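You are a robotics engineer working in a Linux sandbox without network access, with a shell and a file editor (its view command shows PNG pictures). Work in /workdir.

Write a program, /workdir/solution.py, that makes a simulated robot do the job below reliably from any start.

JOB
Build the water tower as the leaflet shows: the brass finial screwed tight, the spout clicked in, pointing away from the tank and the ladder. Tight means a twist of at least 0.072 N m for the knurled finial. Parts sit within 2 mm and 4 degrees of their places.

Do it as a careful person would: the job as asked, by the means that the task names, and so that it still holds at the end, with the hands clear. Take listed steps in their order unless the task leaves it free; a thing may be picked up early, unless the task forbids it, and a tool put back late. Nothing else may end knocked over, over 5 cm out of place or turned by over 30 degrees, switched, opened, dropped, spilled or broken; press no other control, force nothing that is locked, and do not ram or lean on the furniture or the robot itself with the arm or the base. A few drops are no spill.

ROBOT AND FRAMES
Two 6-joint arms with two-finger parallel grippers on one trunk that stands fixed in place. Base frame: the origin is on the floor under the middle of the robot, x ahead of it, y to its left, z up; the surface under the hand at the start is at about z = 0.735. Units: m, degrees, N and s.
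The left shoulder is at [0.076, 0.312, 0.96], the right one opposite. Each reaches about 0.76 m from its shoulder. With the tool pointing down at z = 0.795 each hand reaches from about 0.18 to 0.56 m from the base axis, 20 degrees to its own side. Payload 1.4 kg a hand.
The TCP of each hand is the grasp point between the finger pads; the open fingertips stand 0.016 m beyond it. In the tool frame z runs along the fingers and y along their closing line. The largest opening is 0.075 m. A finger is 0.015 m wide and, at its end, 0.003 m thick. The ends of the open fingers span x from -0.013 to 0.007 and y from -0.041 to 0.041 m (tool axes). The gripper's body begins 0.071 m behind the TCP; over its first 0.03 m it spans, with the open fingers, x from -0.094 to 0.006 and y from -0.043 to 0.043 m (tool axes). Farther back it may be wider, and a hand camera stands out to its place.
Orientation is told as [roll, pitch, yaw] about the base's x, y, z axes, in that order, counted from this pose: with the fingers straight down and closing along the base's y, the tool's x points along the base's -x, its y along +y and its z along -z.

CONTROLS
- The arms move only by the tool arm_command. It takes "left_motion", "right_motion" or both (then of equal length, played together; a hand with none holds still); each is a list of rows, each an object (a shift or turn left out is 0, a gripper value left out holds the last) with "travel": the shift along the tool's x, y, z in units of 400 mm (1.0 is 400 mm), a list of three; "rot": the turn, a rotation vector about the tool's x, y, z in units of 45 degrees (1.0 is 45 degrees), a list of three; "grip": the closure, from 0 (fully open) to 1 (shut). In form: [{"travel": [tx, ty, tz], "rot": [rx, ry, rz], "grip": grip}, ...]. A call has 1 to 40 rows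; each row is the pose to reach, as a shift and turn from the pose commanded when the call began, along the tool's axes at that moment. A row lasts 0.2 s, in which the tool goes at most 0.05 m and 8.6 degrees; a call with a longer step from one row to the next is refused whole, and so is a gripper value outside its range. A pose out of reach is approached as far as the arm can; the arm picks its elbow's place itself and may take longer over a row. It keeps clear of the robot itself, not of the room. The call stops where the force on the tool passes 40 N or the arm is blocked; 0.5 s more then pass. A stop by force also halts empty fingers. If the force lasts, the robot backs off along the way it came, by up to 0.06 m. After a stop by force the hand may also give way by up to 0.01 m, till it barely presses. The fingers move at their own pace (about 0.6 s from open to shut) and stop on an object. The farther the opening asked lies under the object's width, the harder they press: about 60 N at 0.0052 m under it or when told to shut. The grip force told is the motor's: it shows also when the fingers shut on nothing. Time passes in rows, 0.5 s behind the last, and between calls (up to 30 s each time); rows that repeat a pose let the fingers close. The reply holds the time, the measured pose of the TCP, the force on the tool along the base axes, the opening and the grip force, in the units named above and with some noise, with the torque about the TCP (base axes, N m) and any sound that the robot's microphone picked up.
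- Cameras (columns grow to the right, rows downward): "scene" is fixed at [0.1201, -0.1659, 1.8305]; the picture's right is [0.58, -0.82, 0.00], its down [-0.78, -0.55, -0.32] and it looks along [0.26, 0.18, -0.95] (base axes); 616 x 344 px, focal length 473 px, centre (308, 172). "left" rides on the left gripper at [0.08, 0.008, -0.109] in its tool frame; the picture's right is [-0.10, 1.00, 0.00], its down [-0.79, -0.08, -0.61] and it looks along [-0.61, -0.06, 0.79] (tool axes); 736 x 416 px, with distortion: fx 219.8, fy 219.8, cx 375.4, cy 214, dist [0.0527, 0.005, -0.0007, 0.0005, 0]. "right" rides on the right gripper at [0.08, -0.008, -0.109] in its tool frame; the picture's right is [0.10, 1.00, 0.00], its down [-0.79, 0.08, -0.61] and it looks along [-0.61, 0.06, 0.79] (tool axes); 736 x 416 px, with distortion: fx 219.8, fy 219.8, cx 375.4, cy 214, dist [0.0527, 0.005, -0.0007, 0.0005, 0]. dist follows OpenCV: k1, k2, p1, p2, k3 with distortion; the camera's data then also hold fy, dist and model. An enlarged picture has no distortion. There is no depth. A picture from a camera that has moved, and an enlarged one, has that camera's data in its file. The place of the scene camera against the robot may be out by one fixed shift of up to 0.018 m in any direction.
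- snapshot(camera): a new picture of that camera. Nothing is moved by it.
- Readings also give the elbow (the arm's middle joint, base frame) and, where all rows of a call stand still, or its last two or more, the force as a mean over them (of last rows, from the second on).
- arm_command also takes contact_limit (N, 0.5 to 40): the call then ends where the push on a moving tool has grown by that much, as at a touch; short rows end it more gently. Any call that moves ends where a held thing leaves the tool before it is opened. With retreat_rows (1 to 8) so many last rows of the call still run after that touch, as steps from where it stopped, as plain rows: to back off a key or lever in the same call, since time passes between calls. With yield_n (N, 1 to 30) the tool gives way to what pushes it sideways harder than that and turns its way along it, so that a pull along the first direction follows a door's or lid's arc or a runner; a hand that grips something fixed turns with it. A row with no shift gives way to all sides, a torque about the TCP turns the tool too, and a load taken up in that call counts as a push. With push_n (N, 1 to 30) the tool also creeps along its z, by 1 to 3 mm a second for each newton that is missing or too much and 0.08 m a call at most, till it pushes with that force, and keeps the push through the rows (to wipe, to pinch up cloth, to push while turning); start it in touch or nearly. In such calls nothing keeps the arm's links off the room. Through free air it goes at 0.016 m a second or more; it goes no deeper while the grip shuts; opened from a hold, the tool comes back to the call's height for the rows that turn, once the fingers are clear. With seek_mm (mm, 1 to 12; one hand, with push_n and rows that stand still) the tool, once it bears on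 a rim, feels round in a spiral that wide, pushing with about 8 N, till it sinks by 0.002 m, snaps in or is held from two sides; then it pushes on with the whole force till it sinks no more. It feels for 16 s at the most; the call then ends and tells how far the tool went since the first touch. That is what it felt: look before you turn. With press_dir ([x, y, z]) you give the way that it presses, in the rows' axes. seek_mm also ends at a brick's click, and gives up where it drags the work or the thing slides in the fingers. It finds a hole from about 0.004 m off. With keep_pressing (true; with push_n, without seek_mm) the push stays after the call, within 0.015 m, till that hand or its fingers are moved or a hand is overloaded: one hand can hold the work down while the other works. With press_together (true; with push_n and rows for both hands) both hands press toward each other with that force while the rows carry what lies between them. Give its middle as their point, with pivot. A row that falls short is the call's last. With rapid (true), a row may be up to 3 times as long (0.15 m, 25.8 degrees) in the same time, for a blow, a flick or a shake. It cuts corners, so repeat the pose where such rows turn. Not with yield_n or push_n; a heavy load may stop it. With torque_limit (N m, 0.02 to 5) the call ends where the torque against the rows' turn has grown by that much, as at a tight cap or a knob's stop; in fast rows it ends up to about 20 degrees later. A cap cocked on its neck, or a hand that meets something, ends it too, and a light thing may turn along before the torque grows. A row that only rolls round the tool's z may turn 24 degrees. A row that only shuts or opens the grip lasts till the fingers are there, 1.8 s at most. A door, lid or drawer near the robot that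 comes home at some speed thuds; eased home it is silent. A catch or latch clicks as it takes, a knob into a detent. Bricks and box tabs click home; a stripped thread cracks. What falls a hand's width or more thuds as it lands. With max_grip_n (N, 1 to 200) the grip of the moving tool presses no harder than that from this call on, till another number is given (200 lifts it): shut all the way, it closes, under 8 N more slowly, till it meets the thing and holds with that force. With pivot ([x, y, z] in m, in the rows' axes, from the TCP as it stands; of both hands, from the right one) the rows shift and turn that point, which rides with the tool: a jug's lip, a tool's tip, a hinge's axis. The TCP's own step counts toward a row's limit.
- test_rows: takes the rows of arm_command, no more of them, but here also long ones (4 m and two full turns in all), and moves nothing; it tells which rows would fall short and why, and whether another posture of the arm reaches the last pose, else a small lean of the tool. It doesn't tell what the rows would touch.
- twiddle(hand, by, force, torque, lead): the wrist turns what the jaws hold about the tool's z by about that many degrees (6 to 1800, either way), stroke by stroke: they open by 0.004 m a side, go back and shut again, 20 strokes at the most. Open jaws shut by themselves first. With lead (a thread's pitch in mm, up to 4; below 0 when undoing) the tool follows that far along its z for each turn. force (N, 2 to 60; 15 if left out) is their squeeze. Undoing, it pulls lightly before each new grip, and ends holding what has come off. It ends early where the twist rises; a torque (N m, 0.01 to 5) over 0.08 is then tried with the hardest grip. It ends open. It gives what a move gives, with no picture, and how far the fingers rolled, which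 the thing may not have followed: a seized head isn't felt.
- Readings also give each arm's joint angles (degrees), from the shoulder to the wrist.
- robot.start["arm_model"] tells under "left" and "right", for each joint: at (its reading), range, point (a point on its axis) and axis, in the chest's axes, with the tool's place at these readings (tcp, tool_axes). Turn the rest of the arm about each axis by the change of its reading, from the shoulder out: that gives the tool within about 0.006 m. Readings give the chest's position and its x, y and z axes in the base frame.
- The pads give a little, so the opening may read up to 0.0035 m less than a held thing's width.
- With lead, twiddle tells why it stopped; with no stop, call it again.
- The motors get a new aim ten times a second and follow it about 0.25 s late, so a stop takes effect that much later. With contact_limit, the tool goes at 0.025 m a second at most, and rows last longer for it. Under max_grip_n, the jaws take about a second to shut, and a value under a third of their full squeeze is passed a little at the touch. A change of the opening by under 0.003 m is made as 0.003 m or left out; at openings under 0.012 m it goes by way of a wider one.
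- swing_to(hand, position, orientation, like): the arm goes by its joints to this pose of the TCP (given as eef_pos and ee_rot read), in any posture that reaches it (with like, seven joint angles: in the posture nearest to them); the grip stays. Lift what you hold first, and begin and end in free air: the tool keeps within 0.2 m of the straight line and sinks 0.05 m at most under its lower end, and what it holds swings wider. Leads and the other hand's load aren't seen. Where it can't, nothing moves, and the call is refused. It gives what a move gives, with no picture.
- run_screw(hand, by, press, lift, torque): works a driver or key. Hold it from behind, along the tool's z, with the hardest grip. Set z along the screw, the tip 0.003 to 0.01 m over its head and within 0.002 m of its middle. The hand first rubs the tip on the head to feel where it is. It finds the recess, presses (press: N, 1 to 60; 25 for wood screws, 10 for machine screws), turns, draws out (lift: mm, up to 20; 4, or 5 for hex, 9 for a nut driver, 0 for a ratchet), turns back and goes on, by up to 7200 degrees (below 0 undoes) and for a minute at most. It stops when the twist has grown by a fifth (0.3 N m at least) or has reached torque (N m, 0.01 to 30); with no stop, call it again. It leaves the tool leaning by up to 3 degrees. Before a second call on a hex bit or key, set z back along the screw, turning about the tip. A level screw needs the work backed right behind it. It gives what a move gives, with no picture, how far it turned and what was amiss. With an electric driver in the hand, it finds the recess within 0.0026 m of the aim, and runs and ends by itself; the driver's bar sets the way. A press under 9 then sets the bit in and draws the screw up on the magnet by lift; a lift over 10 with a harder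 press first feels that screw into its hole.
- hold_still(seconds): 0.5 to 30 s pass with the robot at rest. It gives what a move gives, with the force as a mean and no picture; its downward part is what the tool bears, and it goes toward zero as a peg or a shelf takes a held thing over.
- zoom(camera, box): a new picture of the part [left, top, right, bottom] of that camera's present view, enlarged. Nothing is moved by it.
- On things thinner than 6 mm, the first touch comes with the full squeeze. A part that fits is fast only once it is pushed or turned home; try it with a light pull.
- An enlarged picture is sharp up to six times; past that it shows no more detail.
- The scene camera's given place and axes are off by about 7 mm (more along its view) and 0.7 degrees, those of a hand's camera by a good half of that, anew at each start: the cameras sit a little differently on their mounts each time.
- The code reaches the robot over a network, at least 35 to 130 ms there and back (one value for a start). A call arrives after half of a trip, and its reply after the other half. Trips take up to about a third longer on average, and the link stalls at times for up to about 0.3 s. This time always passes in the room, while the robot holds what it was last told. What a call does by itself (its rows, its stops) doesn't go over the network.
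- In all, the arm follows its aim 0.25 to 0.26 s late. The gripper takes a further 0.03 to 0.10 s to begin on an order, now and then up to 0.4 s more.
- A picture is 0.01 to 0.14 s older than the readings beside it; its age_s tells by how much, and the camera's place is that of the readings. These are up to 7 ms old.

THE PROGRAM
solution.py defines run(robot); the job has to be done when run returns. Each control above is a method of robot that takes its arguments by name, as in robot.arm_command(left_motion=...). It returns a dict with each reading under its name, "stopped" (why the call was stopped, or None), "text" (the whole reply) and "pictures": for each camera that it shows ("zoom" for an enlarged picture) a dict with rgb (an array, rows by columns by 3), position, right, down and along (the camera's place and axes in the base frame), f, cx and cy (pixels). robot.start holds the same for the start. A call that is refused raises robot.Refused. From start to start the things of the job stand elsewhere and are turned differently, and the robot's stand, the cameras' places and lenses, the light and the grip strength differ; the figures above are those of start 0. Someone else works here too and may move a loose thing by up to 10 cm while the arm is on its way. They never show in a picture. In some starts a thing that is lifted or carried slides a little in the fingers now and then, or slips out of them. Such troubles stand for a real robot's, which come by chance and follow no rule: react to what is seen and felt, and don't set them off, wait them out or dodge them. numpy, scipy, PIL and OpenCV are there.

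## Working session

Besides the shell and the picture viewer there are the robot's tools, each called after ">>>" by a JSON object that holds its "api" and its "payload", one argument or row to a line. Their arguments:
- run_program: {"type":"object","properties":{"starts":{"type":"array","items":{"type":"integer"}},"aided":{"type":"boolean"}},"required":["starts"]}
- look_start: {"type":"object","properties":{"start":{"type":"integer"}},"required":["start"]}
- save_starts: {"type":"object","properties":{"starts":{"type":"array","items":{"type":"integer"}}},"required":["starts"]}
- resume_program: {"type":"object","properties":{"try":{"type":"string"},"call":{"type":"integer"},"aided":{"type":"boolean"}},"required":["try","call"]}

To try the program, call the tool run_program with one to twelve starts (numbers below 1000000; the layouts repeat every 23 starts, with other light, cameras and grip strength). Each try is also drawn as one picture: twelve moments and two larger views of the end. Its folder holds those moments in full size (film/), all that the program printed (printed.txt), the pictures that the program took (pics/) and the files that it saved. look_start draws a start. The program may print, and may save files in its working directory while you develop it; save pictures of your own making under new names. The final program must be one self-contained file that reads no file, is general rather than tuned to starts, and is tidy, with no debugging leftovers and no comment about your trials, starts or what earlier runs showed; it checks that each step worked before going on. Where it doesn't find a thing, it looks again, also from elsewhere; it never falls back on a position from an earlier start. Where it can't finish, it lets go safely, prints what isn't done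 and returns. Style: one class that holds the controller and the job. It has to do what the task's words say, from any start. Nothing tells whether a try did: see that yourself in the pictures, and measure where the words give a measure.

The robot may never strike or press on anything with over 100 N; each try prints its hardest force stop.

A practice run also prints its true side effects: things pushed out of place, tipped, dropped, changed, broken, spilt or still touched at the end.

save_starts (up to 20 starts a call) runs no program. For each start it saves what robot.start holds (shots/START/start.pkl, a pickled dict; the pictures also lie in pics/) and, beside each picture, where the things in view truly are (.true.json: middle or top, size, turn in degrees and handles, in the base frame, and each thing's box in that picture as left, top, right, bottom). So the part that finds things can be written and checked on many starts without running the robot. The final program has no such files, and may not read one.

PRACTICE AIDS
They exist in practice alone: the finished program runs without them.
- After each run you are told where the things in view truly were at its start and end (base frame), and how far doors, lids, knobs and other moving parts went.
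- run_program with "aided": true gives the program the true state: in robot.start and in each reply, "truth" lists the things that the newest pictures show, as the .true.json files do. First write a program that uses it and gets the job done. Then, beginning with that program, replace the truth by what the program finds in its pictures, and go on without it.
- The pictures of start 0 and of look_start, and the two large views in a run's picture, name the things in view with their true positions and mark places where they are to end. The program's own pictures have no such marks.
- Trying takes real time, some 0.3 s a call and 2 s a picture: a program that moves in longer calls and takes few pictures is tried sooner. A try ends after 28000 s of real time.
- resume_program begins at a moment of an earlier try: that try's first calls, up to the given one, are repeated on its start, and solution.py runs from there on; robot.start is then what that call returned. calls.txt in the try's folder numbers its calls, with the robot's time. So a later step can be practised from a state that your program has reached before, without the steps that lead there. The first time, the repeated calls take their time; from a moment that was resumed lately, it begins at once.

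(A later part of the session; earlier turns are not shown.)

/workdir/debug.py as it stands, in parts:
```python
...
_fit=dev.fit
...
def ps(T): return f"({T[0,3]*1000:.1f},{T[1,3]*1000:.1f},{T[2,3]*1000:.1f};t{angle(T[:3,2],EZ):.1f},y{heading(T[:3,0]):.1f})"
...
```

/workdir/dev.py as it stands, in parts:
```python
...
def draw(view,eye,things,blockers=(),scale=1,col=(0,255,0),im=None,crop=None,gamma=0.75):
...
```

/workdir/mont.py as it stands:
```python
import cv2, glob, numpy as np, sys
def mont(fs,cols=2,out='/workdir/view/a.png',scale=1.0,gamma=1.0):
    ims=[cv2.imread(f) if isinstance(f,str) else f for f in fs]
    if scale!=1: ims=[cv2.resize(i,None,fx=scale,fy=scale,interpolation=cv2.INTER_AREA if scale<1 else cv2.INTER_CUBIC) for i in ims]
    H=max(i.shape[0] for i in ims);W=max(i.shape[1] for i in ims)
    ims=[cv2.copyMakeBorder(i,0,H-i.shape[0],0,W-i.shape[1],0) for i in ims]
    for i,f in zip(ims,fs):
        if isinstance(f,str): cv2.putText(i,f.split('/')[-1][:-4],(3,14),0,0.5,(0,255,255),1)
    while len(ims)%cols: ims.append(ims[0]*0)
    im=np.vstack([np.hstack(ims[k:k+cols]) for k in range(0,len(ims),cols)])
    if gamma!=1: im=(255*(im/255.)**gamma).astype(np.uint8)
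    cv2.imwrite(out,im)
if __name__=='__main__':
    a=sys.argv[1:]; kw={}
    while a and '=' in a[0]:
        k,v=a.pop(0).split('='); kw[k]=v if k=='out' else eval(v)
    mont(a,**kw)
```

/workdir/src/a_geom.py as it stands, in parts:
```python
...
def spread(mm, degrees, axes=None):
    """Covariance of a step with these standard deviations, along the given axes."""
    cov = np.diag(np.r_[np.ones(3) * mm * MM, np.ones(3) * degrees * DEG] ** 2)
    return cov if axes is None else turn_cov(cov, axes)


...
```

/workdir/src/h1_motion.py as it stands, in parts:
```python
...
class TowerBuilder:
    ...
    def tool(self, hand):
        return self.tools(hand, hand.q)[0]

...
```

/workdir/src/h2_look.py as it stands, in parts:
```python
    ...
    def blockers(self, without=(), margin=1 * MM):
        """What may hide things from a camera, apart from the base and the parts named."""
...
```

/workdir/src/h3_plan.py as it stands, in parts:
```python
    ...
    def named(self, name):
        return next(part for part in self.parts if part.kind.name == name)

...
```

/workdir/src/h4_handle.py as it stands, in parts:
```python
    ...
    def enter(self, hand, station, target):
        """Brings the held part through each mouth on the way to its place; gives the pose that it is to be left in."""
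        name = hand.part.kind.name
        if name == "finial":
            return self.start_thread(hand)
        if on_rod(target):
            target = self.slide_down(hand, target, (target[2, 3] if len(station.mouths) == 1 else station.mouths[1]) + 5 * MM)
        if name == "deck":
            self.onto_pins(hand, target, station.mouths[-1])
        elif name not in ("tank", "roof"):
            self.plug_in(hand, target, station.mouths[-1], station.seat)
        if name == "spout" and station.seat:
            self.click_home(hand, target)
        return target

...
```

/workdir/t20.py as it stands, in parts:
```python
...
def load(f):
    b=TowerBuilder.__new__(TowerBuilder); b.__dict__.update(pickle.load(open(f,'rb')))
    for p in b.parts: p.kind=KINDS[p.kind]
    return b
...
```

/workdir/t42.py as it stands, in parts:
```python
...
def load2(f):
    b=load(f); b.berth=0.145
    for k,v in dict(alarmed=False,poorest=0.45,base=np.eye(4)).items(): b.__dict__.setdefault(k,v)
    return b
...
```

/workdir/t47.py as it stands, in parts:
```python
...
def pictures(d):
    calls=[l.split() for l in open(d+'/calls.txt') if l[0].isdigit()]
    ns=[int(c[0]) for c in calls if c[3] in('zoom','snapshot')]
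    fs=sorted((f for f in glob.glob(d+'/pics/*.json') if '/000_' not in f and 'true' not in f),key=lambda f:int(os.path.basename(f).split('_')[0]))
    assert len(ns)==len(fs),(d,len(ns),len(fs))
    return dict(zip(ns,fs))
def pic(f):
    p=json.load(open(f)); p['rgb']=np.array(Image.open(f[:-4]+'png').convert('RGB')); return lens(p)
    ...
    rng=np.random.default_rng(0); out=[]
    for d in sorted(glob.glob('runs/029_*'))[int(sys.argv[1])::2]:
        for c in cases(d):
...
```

```bash
cd /workdir && ls runs/030_start40 runs/030_start40/fits | tail -30 | tr '\n' ' '; awk -F'[][]' '$2>=560 && $2<=700' runs/030_start40/log.txt | cut -c1-170 | grep "stir\|lower\|fit " | sed -n 1,75p
```

```text
0674_165_register.jpg 0674_166_check_hold.jpg 0674_167_check_hold.jpg 0674_168_check_hold.jpg 0675_169_register.jpg 0675_170_measure.jpg 0677_171_register.jpg 0677_172_check_hold.jpg 0677_173_check_hold.jpg 0677_174_check_hold.jpg 0678_175_register.jpg 0678_176_measure.jpg 0681_177_register.jpg 0681_178_check_hold.jpg 0681_179_check_hold.jpg 0681_180_check_hold.jpg 0682_181_register.jpg 0682_182_measure.jpg 0688_183_register.jpg 0688_184_check_hold.jpg 0688_185_check_hold.jpg 0688_186_check_hold.jpg 0689_187_register.jpg 0689_188_measure.jpg 0694_189_register.jpg 0694_190_check_hold.jpg 0694_191_check_hold.jpg 0694_192_check_hold.jpg 0695_193_register.jpg 0695_194_measure.jpg [560] lower r n6 lag [ 0.3  1.   3.2  0.5  0.3 -0. ] F [-0.6 -1.4  2.3] w13.1 part (0.0,1.1,153.9;t0.2,y-90.3)
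[561]   fit register 0.93/128 [-0.5  0.9 -1.   0.1  0.1  0.1] sd [0.  0.2 0.4 0.1 0.1 0.1]
[561]   fit check_hold 0.88/125 [-0.   0.2  0.1  0.8  0.  -0.1] sd [0.1 0.1 0.2 0.2 0.2 0.3]
[562]   fit register 0.73/279 [ 0.6 -0.1 -0.3 -0.1 -0.  -0.2] sd [1.1 0.6 0.4 0.1 0.1 0.4]
[562]   fit measure 0.81/102 [ 0.  -0.4  0.2 -0.4  0.  -0. ] sd [0.  0.4 0.2 0.6 0.  0. ]
[563] stir r n15 lag [-0.7  0.3  1.4  0.5  0.5 -0. ] F [-6.1 -1.1  0.1] w13.1 part (1.1,-0.7,153.4;t0.4,y-90.3)
[564] stir r n1 lag [0.1 1.  1.4 0.7 0.5 0.1] F [ 3.1 -2.   2.9] w13.1 part (0.4,0.0,153.4;t0.3,y-90.2)
[565]   fit register 0.93/125 [ 0.9  1.1  0.4 -0.2 -0.   0.2] sd [0.  0.2 0.4 0.1 0.1 0.1]
[565]   fit check_hold 0.86/124 [-0.   0.1  0.   1.1  0.  -0.1] sd [0.1 0.1 0.2 0.2 0.2 0.3]
[565]   fit check_hold 0.86/124 [-0.   0.1  0.   1.1  0.  -0.1] sd [0.1 0.1 0.2 0.2 0.2 0.3]
[565]   fit check_hold 0.84/125 [-0.   0.1  0.1  1.5 -0.  -0.1] sd [0.1 0.2 0.4 0.2 0.2 0.3]
[566]   fit register 0.73/276 [1.3 0.3 0.2 0.2 0.3 0. ] sd [1.1 0.6 0.4 0.1 0.1 0.4]
[566]   fit measure 0.84/104 [-0.  -0.2 -0.1  0.  -0.  -0. ] sd [0.  0.4 0.2 0.6 0.  0. ]
[567] lower r n6 lag [ 0.8 -0.3 -5.  -0.2  0.5 -0.2] F [-0.2  1.1 -4.3] w13.1 part (0.1,-2.6,154.6;t0.9,y-90.6)
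[568]   fit register 0.95/130 [ 0.6 -1.2  1.1 -0.  -0.1 -0.1] sd [0.  0.2 0.4 0.1 0.1 0.1]
[568]   fit check_hold 0.85/124 [-0.   0.1 -0.1  1.6 -0.  -0. ] sd [0.1 0.1 0.2 0.2 0.2 0.3]
[568]   fit check_hold 0.85/124 [-0.   0.1 -0.1  1.6 -0.  -0. ] sd [0.1 0.1 0.2 0.2 0.2 0.3]
[568]   fit check_hold 0.82/125 [-0.   0.1 -0.1  2.5  0.  -0.1] sd [0.1 0.2 0.4 0.2 0.2 0.3]
[569]   fit register 0.70/275 [-0.2 -0.2  0.5  0.1  0.   0.1] sd [1.1 0.6 0.4 0.1 0.1 0.4]
[569]   fit measure 0.84/102 [ 0.   0.1 -0.5  0.3 -0.  -0. ] sd [0.  0.4 0.2 0.6 0.  0. ]
[574]   fit register 0.91/118 [ 0.4 -0.4 -1.1 -0.   0.2  0.2] sd [0.  0.2 0.4 0.1 0.1 0.1]
[574]   fit check_hold 0.78/124 [-0.   0.1  0.   1.6  0.1 -0. ] sd [0.1 0.1 0.2 0.2 0.2 0.3]
[574]   fit check_hold 0.79/124 [-0.   0.1  0.   1.6  0.  -0. ] sd [0.1 0.1 0.2 0.2 0.2 0.3]
[574]   fit check_hold 0.81/124 [-0.  -0.1  0.2  2.4 -0.  -0. ] sd [0.1 0.2 0.4 0.2 0.2 0.3]
[575]   fit register 0.66/294 [-0.3 -0.3  0.1  0.1 -0.   0.2] sd [1.1 0.6 0.4 0.1 0.1 0.4]
[575]   fit measure 0.86/101 [ 0.  -0.4  0.4  0.7 -0.   0. ] sd [0.  0.4 0.2 0.6 0.  0. ]
[580]   fit register 0.92/130 [-0.4  0.3  0.3 -0.1  0.  -0. ] sd [0.  0.2 0.4 0.1 0.1 0.1]
[580]   fit check_hold 0.87/125 [-0.   0.2  0.   1.2  0.1 -0. ] sd [0.1 0.1 0.2 0.2 0.2 0.3]
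[580]   fit check_hold 0.87/125 [-0.   0.2  0.   1.2  0.1 -0. ] sd [0.1 0.1 0.2 0.2 0.2 0.3]
[580]   fit check_hold 0.84/124 [-0.   0.2 -0.   1.7  0.  -0. ] sd [0.1 0.2 0.5 0.2 0.2 0.3]
[581]   fit register 0.66/290 [-0.6  0.   0.1  0.  -0.   0.2] sd [1.1 0.6 0.4 0.1 0.1 0.4]
[581]   fit measure 0.82/101 [ 0.1 -0.2 -0.3 -0.3  0.   0. ] sd [0.  0.4 0.2 0.6 0.  0. ]
[586] lower r n7 lag [ 1.   1.2  4.2  0.8 -0.4  0.1] F [ 1.7 -1.6  3. ] w13.1 part (0.9,1.8,154.9;t0.9,y-90.3)
[587]   fit register 0.89/118 [-0.7  2.  -0.4 -0.2  0.1 -0.1] sd [0.  0.2 0.4 0.1 0.1 0.1]
[587]   fit check_hold 0.83/125 [-0.1  0.2  0.1  1.3  0.2 -0. ] sd [0.1 0.1 0.2 0.2 0.2 0.3]
[587]   fit check_hold 0.80/125 [-0.1  0.2  0.   1.3  0.2 -0. ] sd [0.1 0.1 0.2 0.2 0.2 0.3]
[587]   fit check_hold 0.82/125 [-0.1  0.1  0.1  2.   0.  -0. ] sd [0.1 0.2 0.4 0.2 0.2 0.3]
[588]   fit register 0.67/280 [-0.4  0.2  0.3  0.1  0.1  0.2] sd [1.1 0.6 0.4 0.1 0.1 0.4]
[588]   fit measure 0.81/102 [ 0.1 -0.5  0.4  0.  -0.   0. ] sd [0.  0.4 0.2 0.6 0.  0. ]
[589] stir r n15 lag [0.5 0.8 4.1 1.1 0.  0.1] F [-4.3  1.1  1.1] w13.1 part (2.5,-0.9,155.7;t1.3,y-90.2)
[590] stir r n15 lag [ 0.5  0.1  4.1  1.  -0.1  0.2] F [-4.9  0.6  0.8] w13.1 part (3.2,-1.6,155.8;t1.3,y-90.2)
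[591] stir r n15 lag [-1.3  2.   4.1  0.9 -0.2  0.4] F [-4.7 -0.5  2.7] w13.1 part (2.1,0.3,155.7;t1.3,y-90.0)
[592] stir r n1 lag [ 0.9  1.8  4.8  1.4 -1.   0.4] F [ 6.7 -0.5  1.9] w13.1 part (1.6,0.2,156.5;t2.1,y-89.9)
[593]   fit register 0.92/119 [ 0.3 -0.5  0.2 -0.1 -0.1  0.1] sd [0.  0.2 0.4 0.1 0.1 0.1]
[593]   fit check_hold 0.82/125 [-0.1  0.3  0.   1.3  0.1 -0. ] sd [0.1 0.1 0.2 0.2 0.2 0.3]
[593]   fit check_hold 0.80/125 [-0.1  0.3  0.   1.3  0.1 -0. ] sd [0.1 0.1 0.2 0.2 0.2 0.3]
[593]   fit check_hold 0.80/124 [-0.   0.4 -0.2  2.   0.  -0. ] sd [0.1 0.2 0.4 0.2 0.2 0.3]
[594]   fit register 0.67/279 [-0.3  0.5 -0.3 -0.1 -0.1  0.1] sd [1.1 0.6 0.4 0.1 0.1 0.4]
[594]   fit measure 0.79/102 [ 0.   0.1 -0.6  0.1 -0.   0. ] sd [0.  0.5 0.2 0.6 0.  0. ]
[595] lower r n6 lag [ 0.4  0.8 -0.2  0.6  0.2  0.2] F [ 0.4  0.  -1.4] w13.1 part (0.5,-0.1,159.6;t1.0,y-90.2)
[596]   fit register 0.87/113 [ 0.5 -0.2  0.5 -0.  -0.1 -0.1] sd [0.  0.2 0.4 0.1 0.1 0.1]
[596]   fit check_hold 0.81/123 [ 0.   0.2  0.1  1.3  0.1 -0. ] sd [0.1 0.1 0.2 0.2 0.2 0.3]
[596]   fit check_hold 0.81/123 [ 0.   0.2  0.1  1.3  0.1 -0. ] sd [0.1 0.1 0.2 0.2 0.2 0.3]
[596]   fit check_hold 0.78/124 [ 0.   0.1  0.1  1.9  0.  -0. ] sd [0.1 0.2 0.4 0.2 0.2 0.3]
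[597]   fit register 0.66/290 [-0.7 -0.   0.4  0.2  0.   0.3] sd [1.1 0.6 0.4 0.1 0.1 0.4]
[597]   fit measure 0.84/104 [ 0.1 -0.3 -0.1 -0.4  0.   0. ] sd [0.  0.4 0.2 0.6 0.  0. ]
[599] lower r n6 lag [0.5 0.4 3.9 0.6 0.  0.1] F [0.6 0.1 2.2] w13.1 part (1.1,-0.7,154.7;t0.2,y-90.1)
[600]   fit register 0.90/120 [-0.4 -0.4 -0.7  0.   0.1 -0.1] sd [0.  0.2 0.4 0.1 0.1 0.1]
[600]   fit check_hold 0.82/125 [-0.1  0.3  0.1  1.5  0.2 -0. ] sd [0.1 0.1 0.2 0.2 0.2 0.3]
[600]   fit check_hold 0.82/125 [-0.1  0.3  0.1  1.5  0.2 -0. ] sd [0.1 0.1 0.2 0.2 0.2 0.3]
[600]   fit check_hold 0.83/125 [-0.1  0.2  0.2  2.3  0.1 -0. ] sd [0.1 0.2 0.5 0.2 0.2 0.3]
[601]   fit register 0.67/282 [ 0.   0.2 -0.3 -0.1 -0.   0. ] sd [1.1 0.6 0.4 0.1 0.1 0.4]
[601]   fit measure 0.80/102 [ 0.1 -0.5  0.1 -0.  -0.  -0. ] sd [0.  0.5 0.2 0.6 0.  0. ]
[602] stir r n15 lag [ 0.7  1.1  4.   0.8 -0.   0.1] F [-4.9  1.   1.1] w13.1 part (3.3,0.3,155.7;t0.4,y-90.1)
[603] stir r n15 lag [-0.4  1.   3.8  0.8  0.   0.1] F [-5.5  0.   2.9] w13.1 part (2.8,0.2,155.5;t0.3,y-90.1)
[604] stir r n15 lag [-1.8  1.9  3.6  0.9  0.   0.3] F [ 0.  -0.4  2. ] w13.1 part (2.1,1.1,155.3;t0.4,y-89.9)
[605] stir r n1 lag [ 1.   1.7  3.8  1.2 -0.2  0.3] F [ 2.4 -0.6  2.5] w13.1 part (2.1,1.0,155.6;t0.7,y-89.9)
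[606]   fit register 0.87/116 [-0.1  0.6 -0.1  0.   0.1  0.1] sd [0.  0.2 0.4 0.1 0.1 0.1]
[606]   fit check_hold 0.82/125 [-0.1  0.4  0.1  1.5  0.2 -0. ] sd [0.1 0.1 0.2 0.2 0.2 0.3]
[606]   fit check_hold 0.81/125 [-0.1  0.4  0.1  1.5  0.2 -0. ] sd [0.1 0.1 0.2 0.2 0.2 0.3]
[606]   fit check_hold 0.82/125 [-0.   0.4  0.   2.2  0.1 -0. ] sd [0.1 0.2 0.4 0.2 0.2 0.3]
[607]   fit register 0.69/280 [-0.6  0.   0.  -0.   0.   0.1] sd [1.1 0.6 0.4 0.1 0.1 0.4]
[607]   fit measure 0.81/103 [ 0.1 -0.4 -0.2  0.1 -0.   0. ] sd [0.  0.5 0.2 0.5 0.  0. ]
[608] lower r n6 lag [-0.4  1.2 -0.1  0.5 -0.1  0.1] F [ 4.  -0.5 -1.5] w13.1 part (0.8,-0.4,159.6;t0.4,y-90.1)
[609]   fit register 0.89/123 [-0.1  0.3  0.8 -0.  -0.1  0.1] sd [0.  0.2 0.4 0.1 0.1 0.1]
```

```bash
cd /workdir && F=runs/030_start40/fits; python3 mont.py cols=2 $F/0566_*measure.jpg $F/0607_*measure.jpg $F/0695_193_register.jpg $F/0695_194_measure.jpg $F/0694_189_register.jpg $F/0694_190_check_hold.jpg; python3 - <<'E'
from debug import *
d=pickle.load(open('resume/0533_finial.pkl','rb'))
for p in d['parts']: print(p.kind,p.fitted,ps(p.pose))
E
ls runs/030_start40; grep -v "^$" runs/030_start40/calls.txt | tail -3
```

```text
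shaft True (-0.1,0.1,7.6;t0.1,y0.4)
leg True (20.9,23.2,8.0;t0.1,y-90.5)
leg True (20.8,-23.1,8.0;t0.1,y89.9)
leg True (-21.1,22.8,8.0;t0.1,y-0.6)
leg True (-20.8,-23.1,8.1;t0.1,y90.3)
deck True (0.5,0.4,69.9;t0.1,y0.3)
tank True (-0.1,0.5,78.9;t0.3,y44.9)
roof True (-0.5,-0.5,129.0;t0.1,y44.6)
finial False (-66.1,-373.5,8.1;t88.8,y-42.2)
ladder False (-55.0,300.0,0.0;t0.0,y0.0)
spout False (101.4,105.6,6.8;t90.1,y58.5)
calls.txt
film
film.png
fits
log.txt
pics
printed.txt
solution.py
states
693 935.4 s arm_command
694 935.5 s zoom
695 935.9 s zoom
```

View /workdir/view/a.png

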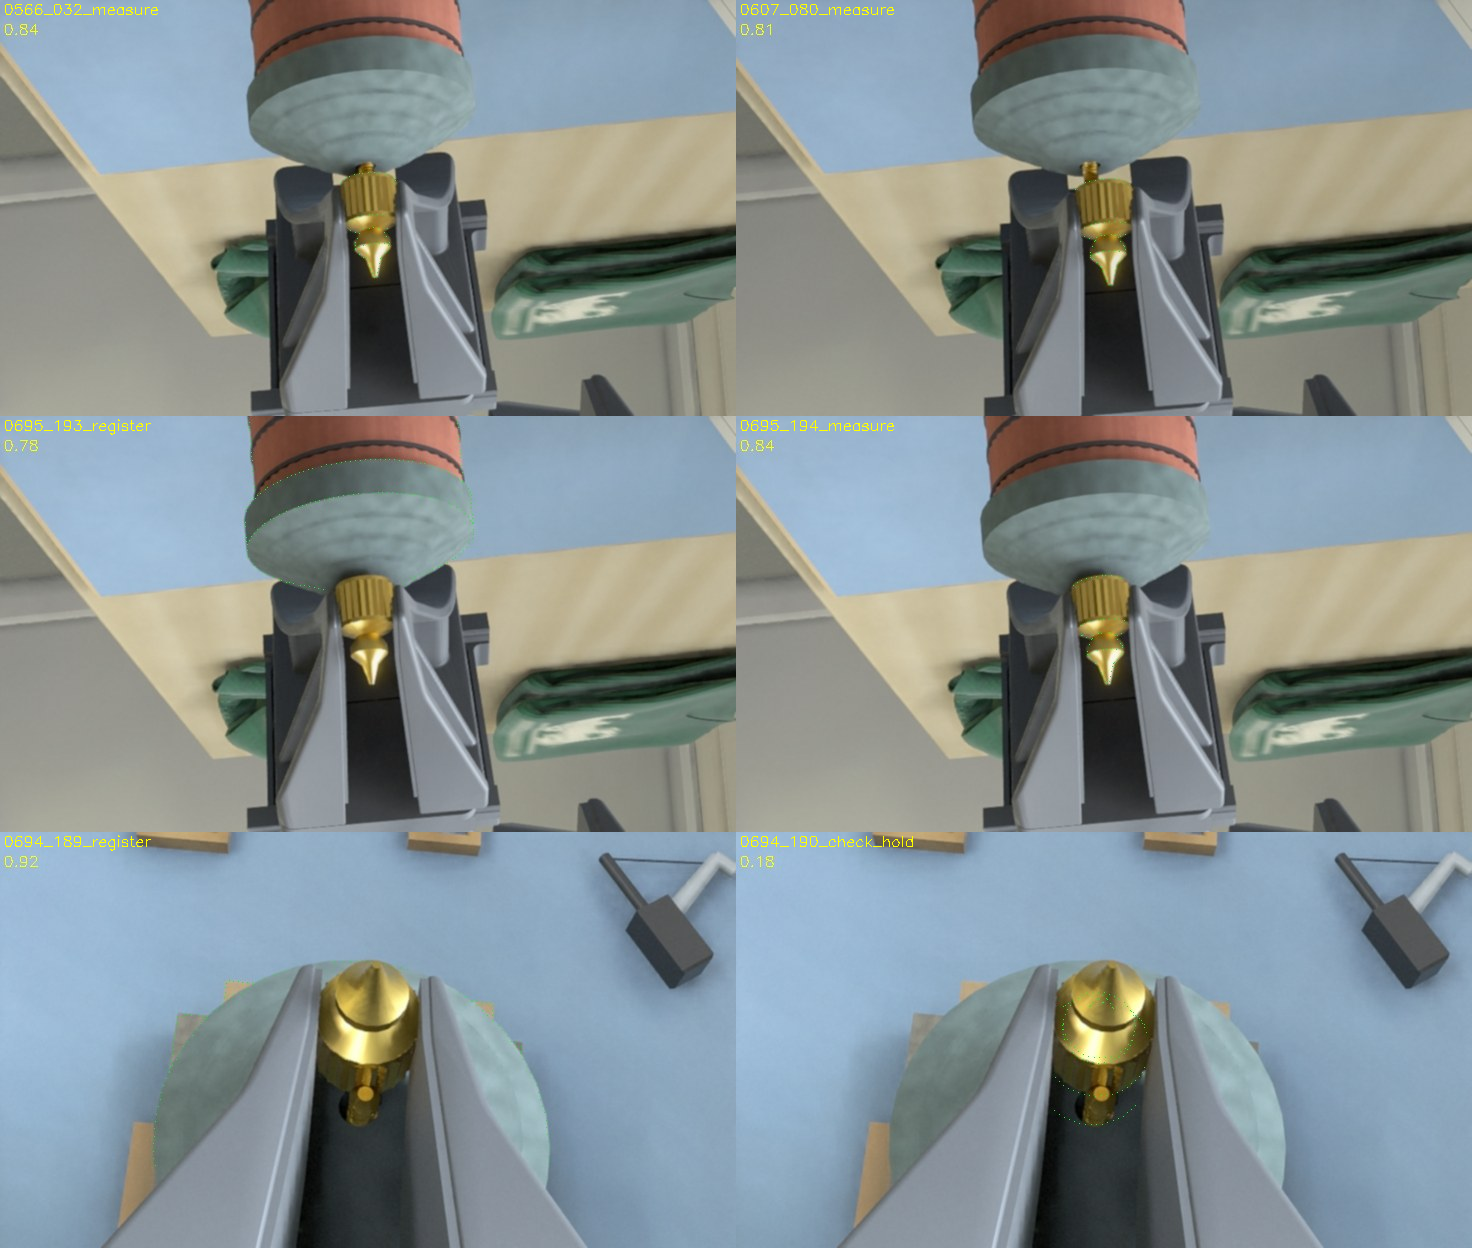

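```bash
cd /workdir && awk -F'[][]' '$2>=608 && $2<=700' runs/030_start40/log.txt | cut -c1-150 | grep "stir\|lower\|fit check\|fit meas" | cut -c1-125 | sed 's/sd .*//; s/lag \[[^]]*\]//' | sed -n 1,130p
```

```text
[608] lower r n6  F [ 4.  -0.5 -1.5] w13.1 part (0.8,-0.4,159.6;t0.4,y-90.1)
[609]   fit check_hold 0.82/125 [-0.1  0.4  0.1  1.5  0.1 -0. ] 
[609]   fit check_hold 0.84/125 [-0.1  0.4  0.1  1.5  0.1 -0. ] 
[609]   fit check_hold 0.80/124 [-0.1  0.4  0.   2.3 -0.  -0. ] 
[610]   fit measure 0.79/102 [ 0.  -0.3 -0.4 -0.2  0.  -0. ] 
[613] lower r n6  F [-3.4 -0.9  3.3] w13.1 part (1.1,0.1,154.5;t0.3,y-90.1)
[614]   fit check_hold 0.80/125 [-0.   0.4  0.2  1.6  0.2 -0. ] 
[614]   fit check_hold 0.82/125 [-0.   0.4  0.2  1.5  0.2 -0. ] 
[614]   fit check_hold 0.77/124 [-0.   0.4  0.2  2.4  0.  -0. ] 
[615]   fit measure 0.82/104 [ 0.1 -0.6 -0.   0.  -0.  -0. ] 
[616] stir r n15  F [-0.8  0.3  1.2] w13.1 part (2.4,0.5,155.8;t0.5,y-90.2)
[617] stir r n15  F [-5.   0.7  1.5] w13.1 part (3.8,0.5,155.5;t0.5,y-90.3)
[618] stir r n15  F [ 0.1 -0.5  2.8] w13.1 part (3.0,0.3,155.7;t0.5,y-90.1)
[619] stir r n1  F [ 5.3 -1.3  1.7] w13.1 part (2.7,0.8,156.1;t1.0,y-90.1)
[620]   fit check_hold 0.81/124 [-0.1  0.5  0.2  1.6  0.2 -0. ] 
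[620]   fit check_hold 0.81/124 [-0.1  0.5  0.2  1.6  0.2 -0. ] 
[620]   fit check_hold 0.81/124 [-0.1  0.5  0.   2.4  0.1 -0. ] 
[621]   fit measure 0.81/103 [ 0.1 -0.4 -0.3  0.4 -0.   0. ] 
[622] lower r n6  F [ 0.6  0.4 -2.2] w13.1 part (2.6,0.2,159.7;t0.7,y-90.3)
[623]   fit check_hold 0.84/123 [-0.1  0.5  0.2  1.4  0.  -0. ] 
[623]   fit check_hold 0.85/123 [-0.1  0.5  0.2  1.4  0.  -0. ] 
[623]   fit check_hold 0.80/124 [-0.1  0.4  0.2  2.1 -0.  -0. ] 
[624]   fit measure 0.83/103 [ 0.1 -0.4 -0.5 -0.2  0.   0. ] 
[627]   fit check_hold 0.81/124 [-0.1  0.5  0.2  1.6  0.1 -0. ] 
[627]   fit check_hold 0.81/124 [-0.1  0.5  0.2  1.6  0.1 -0. ] 
[627]   fit check_hold 0.82/124 [-0.1  0.4  0.3  2.3  0.  -0.1] 
[628]   fit measure 0.81/102 [ 0.  -0.7 -0.2 -0.2  0.   0. ] 
[630] lower r n6  F [-1.1 -0.6  3. ] w13.1 part (-0.8,-0.4,154.4;t0.4,y-90.2)
[631]   fit check_hold 0.82/124 [-0.   0.6  0.2  1.7  0.1 -0. ] 
[631]   fit check_hold 0.82/124 [-0.   0.6  0.2  1.7  0.1 -0. ] 
[631]   fit check_hold 0.81/124 [-0.   0.6  0.3  2.5  0.  -0. ] 
[632]   fit measure 0.78/103 [-0.  -0.9 -0.2  0.1 -0.   0. ] 
[633] stir r n15  F [-4.8  0.4  1.9] w13.1 part (0.7,0.1,155.2;t0.8,y-90.1)
[634] stir r n15  F [-4.3  0.5  2.3] w13.1 part (0.7,-1.2,155.4;t0.8,y-90.0)
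[635] stir r n15  F [-5.3  0.6  1.2] w13.1 part (1.0,-0.9,155.4;t0.5,y-90.1)
[636] stir r n1  F [ 5.2 -1.  -0.4] w13.1 part (0.0,-0.5,156.4;t1.2,y-90.0)
[637]   fit check_hold 0.81/125 [-0.   0.8  0.3  1.7  0.1 -0. ] 
[637]   fit check_hold 0.84/124 [ 0.   0.8  0.3  1.7  0.  -0. ] 
[637]   fit check_hold 0.82/124 [-0.   0.8  0.3  2.4  0.  -0. ] 
[638]   fit measure 0.82/102 [ 0.  -1.  -0.6  0.3 -0.   0. ] 
[639] lower r n6  F [ 3.2  0.2 -3.4] w13.1 part (-0.8,-2.7,159.6;t0.5,y-90.4)
[640]   fit check_hold 0.86/124 [-0.   1.1  0.5  1.5 -0.  -0. ] 
[640]   fit check_hold 0.86/124 [-0.   1.1  0.5  1.4 -0.  -0. ] 
[640]   fit check_hold 0.85/124 [-0.   1.1  0.4  2.1 -0.  -0. ] 
[641]   fit measure 0.84/100 [ 0.  -1.4 -0.7  0.  -0.   0. ] 
[646]   fit check_hold 0.30/128 [-0.5  1.   0.4  0.6  0.5  0. ] 
[646]   fit check_hold 0.82/124 [ 0.   1.4  0.6  1.4 -0.  -0. ] 
[646]   fit check_hold 0.80/124 [ 0.   1.4  0.6  2.2 -0.  -0. ] 
[647]   fit measure 0.84/101 [ 0.  -2.2 -0.6  0.1 -0.   0. ] 
[650] lower r n6  F [-0.5 -0.6  2.7] w13.1 part (0.5,1.3,154.3;t0.5,y-90.4)
[651]   fit check_hold 0.16/128 [-0.4  0.6  0.3  0.1  0.3  0. ] 
[651]   fit check_hold 0.79/125 [-0.1  2.   0.9  1.2  0.1 -0. ] 
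[651]   fit check_hold 0.84/124 [-0.1  2.1  0.6  2.3  0.  -0. ] 
[652]   fit measure 0.81/100 [ 0.1 -2.6 -1.4 -0.1  0.  -0. ] 
[653] stir r n15  F [-4.   0.5  0.4] w13.1 part (2.0,2.0,155.3;t0.8,y-90.2)
[654] stir r n15  F [-4.3 -0.3  1.3] w13.1 part (2.4,2.1,155.1;t0.8,y-90.3)
[655] stir r n15  F [-4.9 -0.1  0.5] w13.1 part (2.9,2.3,153.7;t0.6,y-90.2)
[656] stir r n1  F [ 7.2  0.4 -1.1] w13.1 part (-0.2,1.7,151.7;t0.6,y-90.3)
[657]   fit check_hold 0.11/128 [ 0.2  0.4  0.2 -0.3 -0.3  0. ] 
[657]   fit check_hold 0.84/117 [-0.1  2.6  1.2  1.1 -0.1 -0. ] 
[657]   fit check_hold 0.82/119 [-0.1  2.6  1.2  2.  -0.  -0. ] 
[658]   fit measure 0.85/102 [ 0.  -1.9 -1.8  0.1  0.  -0. ] 
[659] lower r n7  F [ 3.9  0.3 -1.1] w13.1 part (-0.9,5.2,159.5;t0.6,y-89.9)
[660]   fit check_hold 0.15/125 [-0.4  0.7  0.4  0.   0.2  0. ] 
[660]   fit check_hold 0.86/122 [-0.   2.3  1.1  1.3 -0.  -0. ] 
[660]   fit check_hold 0.80/123 [-0.   2.1  1.4  2.  -0.1 -0. ] 
[661]   fit measure 0.83/98 [ 0.  -3.5 -0.9  0.2  0.  -0. ] 
[663]   fit check_hold 0.17/127 [ 0.2 -0.5 -0.2  0.2  0.1 -0. ] 
[663]   fit check_hold 0.87/124 [-0.   3.3  1.4  1.2  0.1 -0. ] 
[663]   fit check_hold 0.85/124 [-0.   3.3  1.4  1.9 -0.1 -0. ] 
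[664]   fit measure 0.84/98 [ 0.2 -3.8 -1.1  0.1 -0.  -0. ] 
[667] lower r n5  F [-4.7  0.3  1.8] w13.1 part (-0.9,-0.2,154.9;t0.4,y-90.1)
[668]   fit check_hold 0.16/129 [ 0.  -0.2 -0.1 -0.   0.1 -0. ] 
[668]   fit check_hold 0.82/125 [-0.2  3.6  1.5  1.2  0.1 -0. ] 
[668]   fit check_hold 0.77/125 [-0.2  3.8  1.   1.8  0.  -0. ] 
[669]   fit measure 0.85/98 [ 0.1 -4.2 -2.4  0.1 -0.  -0. ] 
[670] stir r n15  F [-4.8  0.6  1.1] w13.1 part (0.9,-1.4,154.5;t0.7,y-90.0)
[671] stir r n15  F [-2.9  0.6  2.6] w13.1 part (1.7,-2.0,154.2;t0.6,y-90.0)
[672] stir r n15  F [-6.5 -0.4  1.5] w13.1 part (1.7,-1.3,154.0;t0.8,y-89.9)
[673] stir r n1  F [ 6.5 -0.7  2.6] w13.1 part (0.9,-0.8,155.1;t1.5,y-89.9)
[674]   fit check_hold 0.09/129 [-0.3 -0.1  0.1 -0.2 -0.1  0. ] 
[674]   fit check_hold 0.86/125 [-0.1  4.4  2.   1.   0.2 -0. ] 
[674]   fit check_hold 0.82/125 [-0.1  4.4  1.8  1.6  0.2 -0. ] 
[675]   fit measure 0.83/98 [ 0.1 -3.7 -1.8  0.4 -0.   0. ] 
[676] lower r n7  F [ 0.1 -0.1 -1.9] w13.1 part (0.6,-3.6,159.9;t0.8,y-90.3)
[677]   fit check_hold 0.16/132 [-0.6  0.2  0.1  0.3 -0.1  0. ] 
[677]   fit check_hold 0.84/124 [-0.   3.8  1.7  0.8  0.  -0. ] 
[677]   fit check_hold 0.80/124 [-0.   3.9  1.5  1.3 -0.  -0.1] 
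[678]   fit measure 0.89/96 [ 0.1 -4.9 -2.3 -0.1  0.   0. ] 
[681]   fit check_hold 0.17/132 [-0.6  0.6  0.3  0.1 -0.2  0.1] 
[681]   fit check_hold 0.82/124 [-0.1  5.   2.1  0.9 -0.  -0. ] 
[681]   fit check_hold 0.80/124 [-0.1  5.   2.1  1.4 -0.1 -0. ] 
[682]   fit measure 0.85/98 [ 0.  -4.4 -1.8 -0.2  0.   0. ] 
[687] lower r n6  F [ 1.2 -0.4  2.3] w13.1 part (-0.1,2.0,152.9;t1.1,y-90.4)
[688]   fit check_hold 0.14/132 [-0.4 -0.   0.   0.3  0.   0. ] 
[688]   fit check_hold 0.83/124 [-0.1  4.4  1.9  1.1  0.1 -0. ] 
[688]   fit check_hold 0.82/124 [-0.1  4.4  1.9  1.8 -0.   0. ] 
[689]   fit measure 0.82/100 [ 0.  -3.6 -1.8  0.4 -0.   0. ] 
[690] stir r n15  F [-4.6  0.5  0.5] w13.1 part (1.5,1.8,153.1;t1.0,y-90.5)
[691] stir r n15  F [-4.4  0.4  0.1] w13.1 part (1.5,1.8,153.3;t0.9,y-90.6)
[692] stir r n15  F [-5.2 -0.1  1.3] w13.1 part (3.3,2.4,153.5;t1.1,y-90.3)
[693] stir r n1  F [ 4.9 -0.1 -2. ] w13.1 part (-0.1,2.0,151.1;t0.8,y-90.3)
[694]   fit check_hold 0.18/132 [-0.8 -0.1  0.1 -0.  -0.1  0. ] 
[694]   fit check_hold 0.87/119 [-0.   3.7  1.7  0.6 -0.1 -0. ] 
[694]   fit check_hold 0.84/118 [-0.   3.6  1.7  1.1  0.  -0.1] 
[695]   fit measure 0.84/101 [ 0.1 -3.2 -2.3  0.   0.  -0. ] 
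```

```bash
cd /workdir && cat t42.py | head -20; cat > t50.py <<'E'
from t47 import *
ims=[]
for d in sorted(glob.glob('runs/029_*')):
    f=sorted(glob.glob(d+'/states/*_finial.pkl'))[0]; n=int(os.path.basename(f)[:4])
    b=load2(f); P=pictures(d)
    views=[]
    for k,h in zip((n-1,n),b.hands.values()):
        views.append((pic(P[k]),b.tool(h)@h.mount))
    out=[]
    for vs in (views,views[:1],views[1:]):
        r=debug._fit(vs,[(ROD,BOARD_FRAME)],ROD_TOP*MM*EZ,spread((0.8,0.8,0.3),0.02),b.blockers())
        out.append(f'{r.share:.2f}/{r.count} {(r.step[:3]/MM).round(1)}')
        if vs is views:
            for v,e in views: ims.append(cv2.resize(draw(v,e,[(ROD,r.motion)],b.blockers(),scale=3,crop=25),(240,240)))
    L=open(d+'/log.txt').read().split('\n')
    st=[l for l in L if 'start_thread' in l and 'SETBACK' not in l]
    att=sum(1 for l in L if re.match(r'\[(\d+)\] lower',l) and n<int(l[1:l.index(']')])<int(st[0][1:st[0].index(']')]))//2
    print(d[-2:],ps(b.named('roof').pose),ps(b.named('tank').pose),'|',*out,'| att',att,st[0].split('part')[1])
    fin=[l for l in L if 'fit refit' in l and int(l[1:l.index(']')])>int(st[0][1:st[0].index(']')])][:1]
cv2.imwrite('view/a.png',np.vstack([np.hstack(ims[i:i+4]) for i in range(0,20,4)]))
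E
python3 t50.py
```

```text
from t20 import *
import debug
def load2(f):
    b=load(f); b.berth=0.145
    for k,v in dict(alarmed=False,poorest=0.45,base=np.eye(4)).items(): b.__dict__.setdefault(k,v)
    return b
class Stop(Exception): pass
def stop(h,*a): print('hand',h.name); 
if __name__=='__main__':
    b=load2('runs/024_start22/states/0822_spout.pkl'); p=b.named('spout')
    b.ready_jaws=stop
    def go(h,T): print(desc(T),T[:3,3]/MM); raise Stop
    b.go=go
    sh=b.shove
    def shove(a,c,*k): print('shove',a/MM,c/MM); return sh(a,c,*k)
    b.shove=shove
    t=time.time(); print(b.plan(p),ps(p.pose))
    try: b.dislodge(p)
    except Stop: print(time.time()-t)
    b=load2('runs/024_start11/states/0302_leg.pkl'); b.ready_jaws=stop; b.go=go; sh=b.shove; b.shove=shove
24 (0.5,-0.2,128.8;t0.2,y44.9) (-0.1,0.5,78.8;t0.2,y89.8) | 0.64/42 [-0.  -0.1 -0.2] 0.52/23 [-0.5 -0.4 -0.1] 0.74/19 [-0.1  0.  -0.1] | att 9  (0.4,-0.6,152.9;t0.5,y130.9)
27 (0.0,0.9,128.9;t0.2,y59.9) (-0.4,0.5,79.0;t0.4,y0.2) | 0.55/40 [ 0.1 -0.  -0.2] 0.52/21 [-0.3 -0.3 -0.1] 0.58/19 [ 0.  0. -0.] | att 1  (1.9,1.6,153.4;t0.7,y-163.0)
29 (0.2,0.5,128.8;t0.4,y89.9) (-0.3,0.4,79.0;t0.3,y44.4) | 0.57/40 [ 0.2 -0.  -0.1] 0.38/21 [ 0.1 -0.1  0. ] 0.79/19 [ 0.1  0.1 -0.1] | att 1  (-1.1,1.1,152.8;t0.6,y160.2)
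30 (-0.9,0.0,129.0;t0.1,y89.9) (-0.7,-0.6,79.1;t0.4,y-0.0) | 0.61/41 [-0. -0.  0.] 0.68/22 [-0.1 -0.1 -0. ] 0.32/19 [-0.2 -0.3  0.1] | att 1  (-1.0,0.8,153.7;t0.1,y168.3)Traceback (most recent call last):
  File "/workdir/t50.py", line 17, in <module>
    att=sum(1 for l in L if re.match(r'\[(\d+)\] lower',l) and n<int(l[1:l.index(']')])<int(st[0][1:st[0].index(']')]))//2
        ~~~^^^^^^^^^^^^^^^^^^^^^^^^^^^^^^^^^^^^^^^^^^^^^^^^^^^^^^^^^^^^^^^^^^^^^^^^^^^^^^^^^^^^^^^^^^^^^^^^^^^^^^^^^^^^
  File "/workdir/t50.py", line 17, in <genexpr>
    att=sum(1 for l in L if re.match(r'\[(\d+)\] lower',l) and n<int(l[1:l.index(']')])<int(st[0][1:st[0].index(']')]))//2
                                                                                            ~~^^^
IndexError: list index out of range
```

```bash
cd /workdir && python3 - <<'E'
s=open('t50.py').read()
s=s.replace("""    att=sum(""","""    st=st or ['[0] part none']
    att=sum(""")
open('t50.py','w').write(s)
E
python3 t50.py
```

```text
24 (0.5,-0.2,128.8;t0.2,y44.9) (-0.1,0.5,78.8;t0.2,y89.8) | 0.64/42 [-0.  -0.1 -0.2] 0.52/23 [-0.5 -0.4 -0.1] 0.74/19 [-0.1  0.  -0.1] | att 9  (0.4,-0.6,152.9;t0.5,y130.9)
27 (0.0,0.9,128.9;t0.2,y59.9) (-0.4,0.5,79.0;t0.4,y0.2) | 0.55/40 [ 0.1 -0.  -0.2] 0.52/21 [-0.3 -0.3 -0.1] 0.58/19 [ 0.  0. -0.] | att 1  (1.9,1.6,153.4;t0.7,y-163.0)
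29 (0.2,0.5,128.8;t0.4,y89.9) (-0.3,0.4,79.0;t0.3,y44.4) | 0.57/40 [ 0.2 -0.  -0.1] 0.38/21 [ 0.1 -0.1  0. ] 0.79/19 [ 0.1  0.1 -0.1] | att 1  (-1.1,1.1,152.8;t0.6,y160.2)
30 (-0.9,0.0,129.0;t0.1,y89.9) (-0.7,-0.6,79.1;t0.4,y-0.0) | 0.61/41 [-0. -0.  0.] 0.68/22 [-0.1 -0.1 -0. ] 0.32/19 [-0.2 -0.3  0.1] | att 1  (-1.0,0.8,153.7;t0.1,y168.3)
33 (-1.0,-0.2,128.5;t0.6,y45.5) (-0.1,-0.4,78.5;t0.4,y-14.7) | 0.65/43 [-0.6 -0.8 -0.2] 0.67/24 [-0.5 -0.8 -0.2] 0.74/19 [-0.   0.2 -0.2] | att 0  none
36 (0.5,-0.2,128.9;t0.2,y-59.7) (0.3,0.3,79.0;t0.4,y0.2) | 0.49/41 [ 0.1  0.2 -0.2] 0.59/22 [-0.4 -0.1 -0.1] 0.58/19 [ 0.2  0.2 -0.1] | att 0  none
37 (-0.7,-0.5,128.9;t0.1,y44.9) (-0.5,-0.2,79.0;t0.3,y104.5) | 0.59/41 [ 0.2 -0.4 -0.1] 0.61/23 [-0.1 -0.6 -0.1] 0.78/18 [ 0.  0. -0.] | att 0  none
38 (0.2,0.9,129.0;t0.1,y44.7) (0.6,0.4,79.2;t0.3,y-45.0) | 0.51/39 [-0.4  0.2  0.1] 0.50/20 [0. 0. 0.] 0.53/19 [-0.1 -0.2 -0. ] | att 3  (0.4,0.9,153.2;t0.2,y161.8)
40 (-0.5,-0.5,129.0;t0.1,y44.6) (-0.1,0.5,78.9;t0.3,y44.9) | 0.72/39 [ 0.  -0.2 -0.1] 0.70/20 [-0.1 -0.3 -0.1] 0.68/19 [-0.1 -0.  -0.1] | att 0  none
41 (0.6,0.1,128.7;t0.1,y29.7) (-0.9,0.1,78.8;t0.2,y14.8) | 0.57/40 [ 0.1 -0.2 -0.2] 0.57/21 [-0.2 -0.3 -0.2] 0.68/19 [-0.1  0.1 -0.2] | att 2  (0.2,1.0,153.7;t0.2,y160.3)
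```

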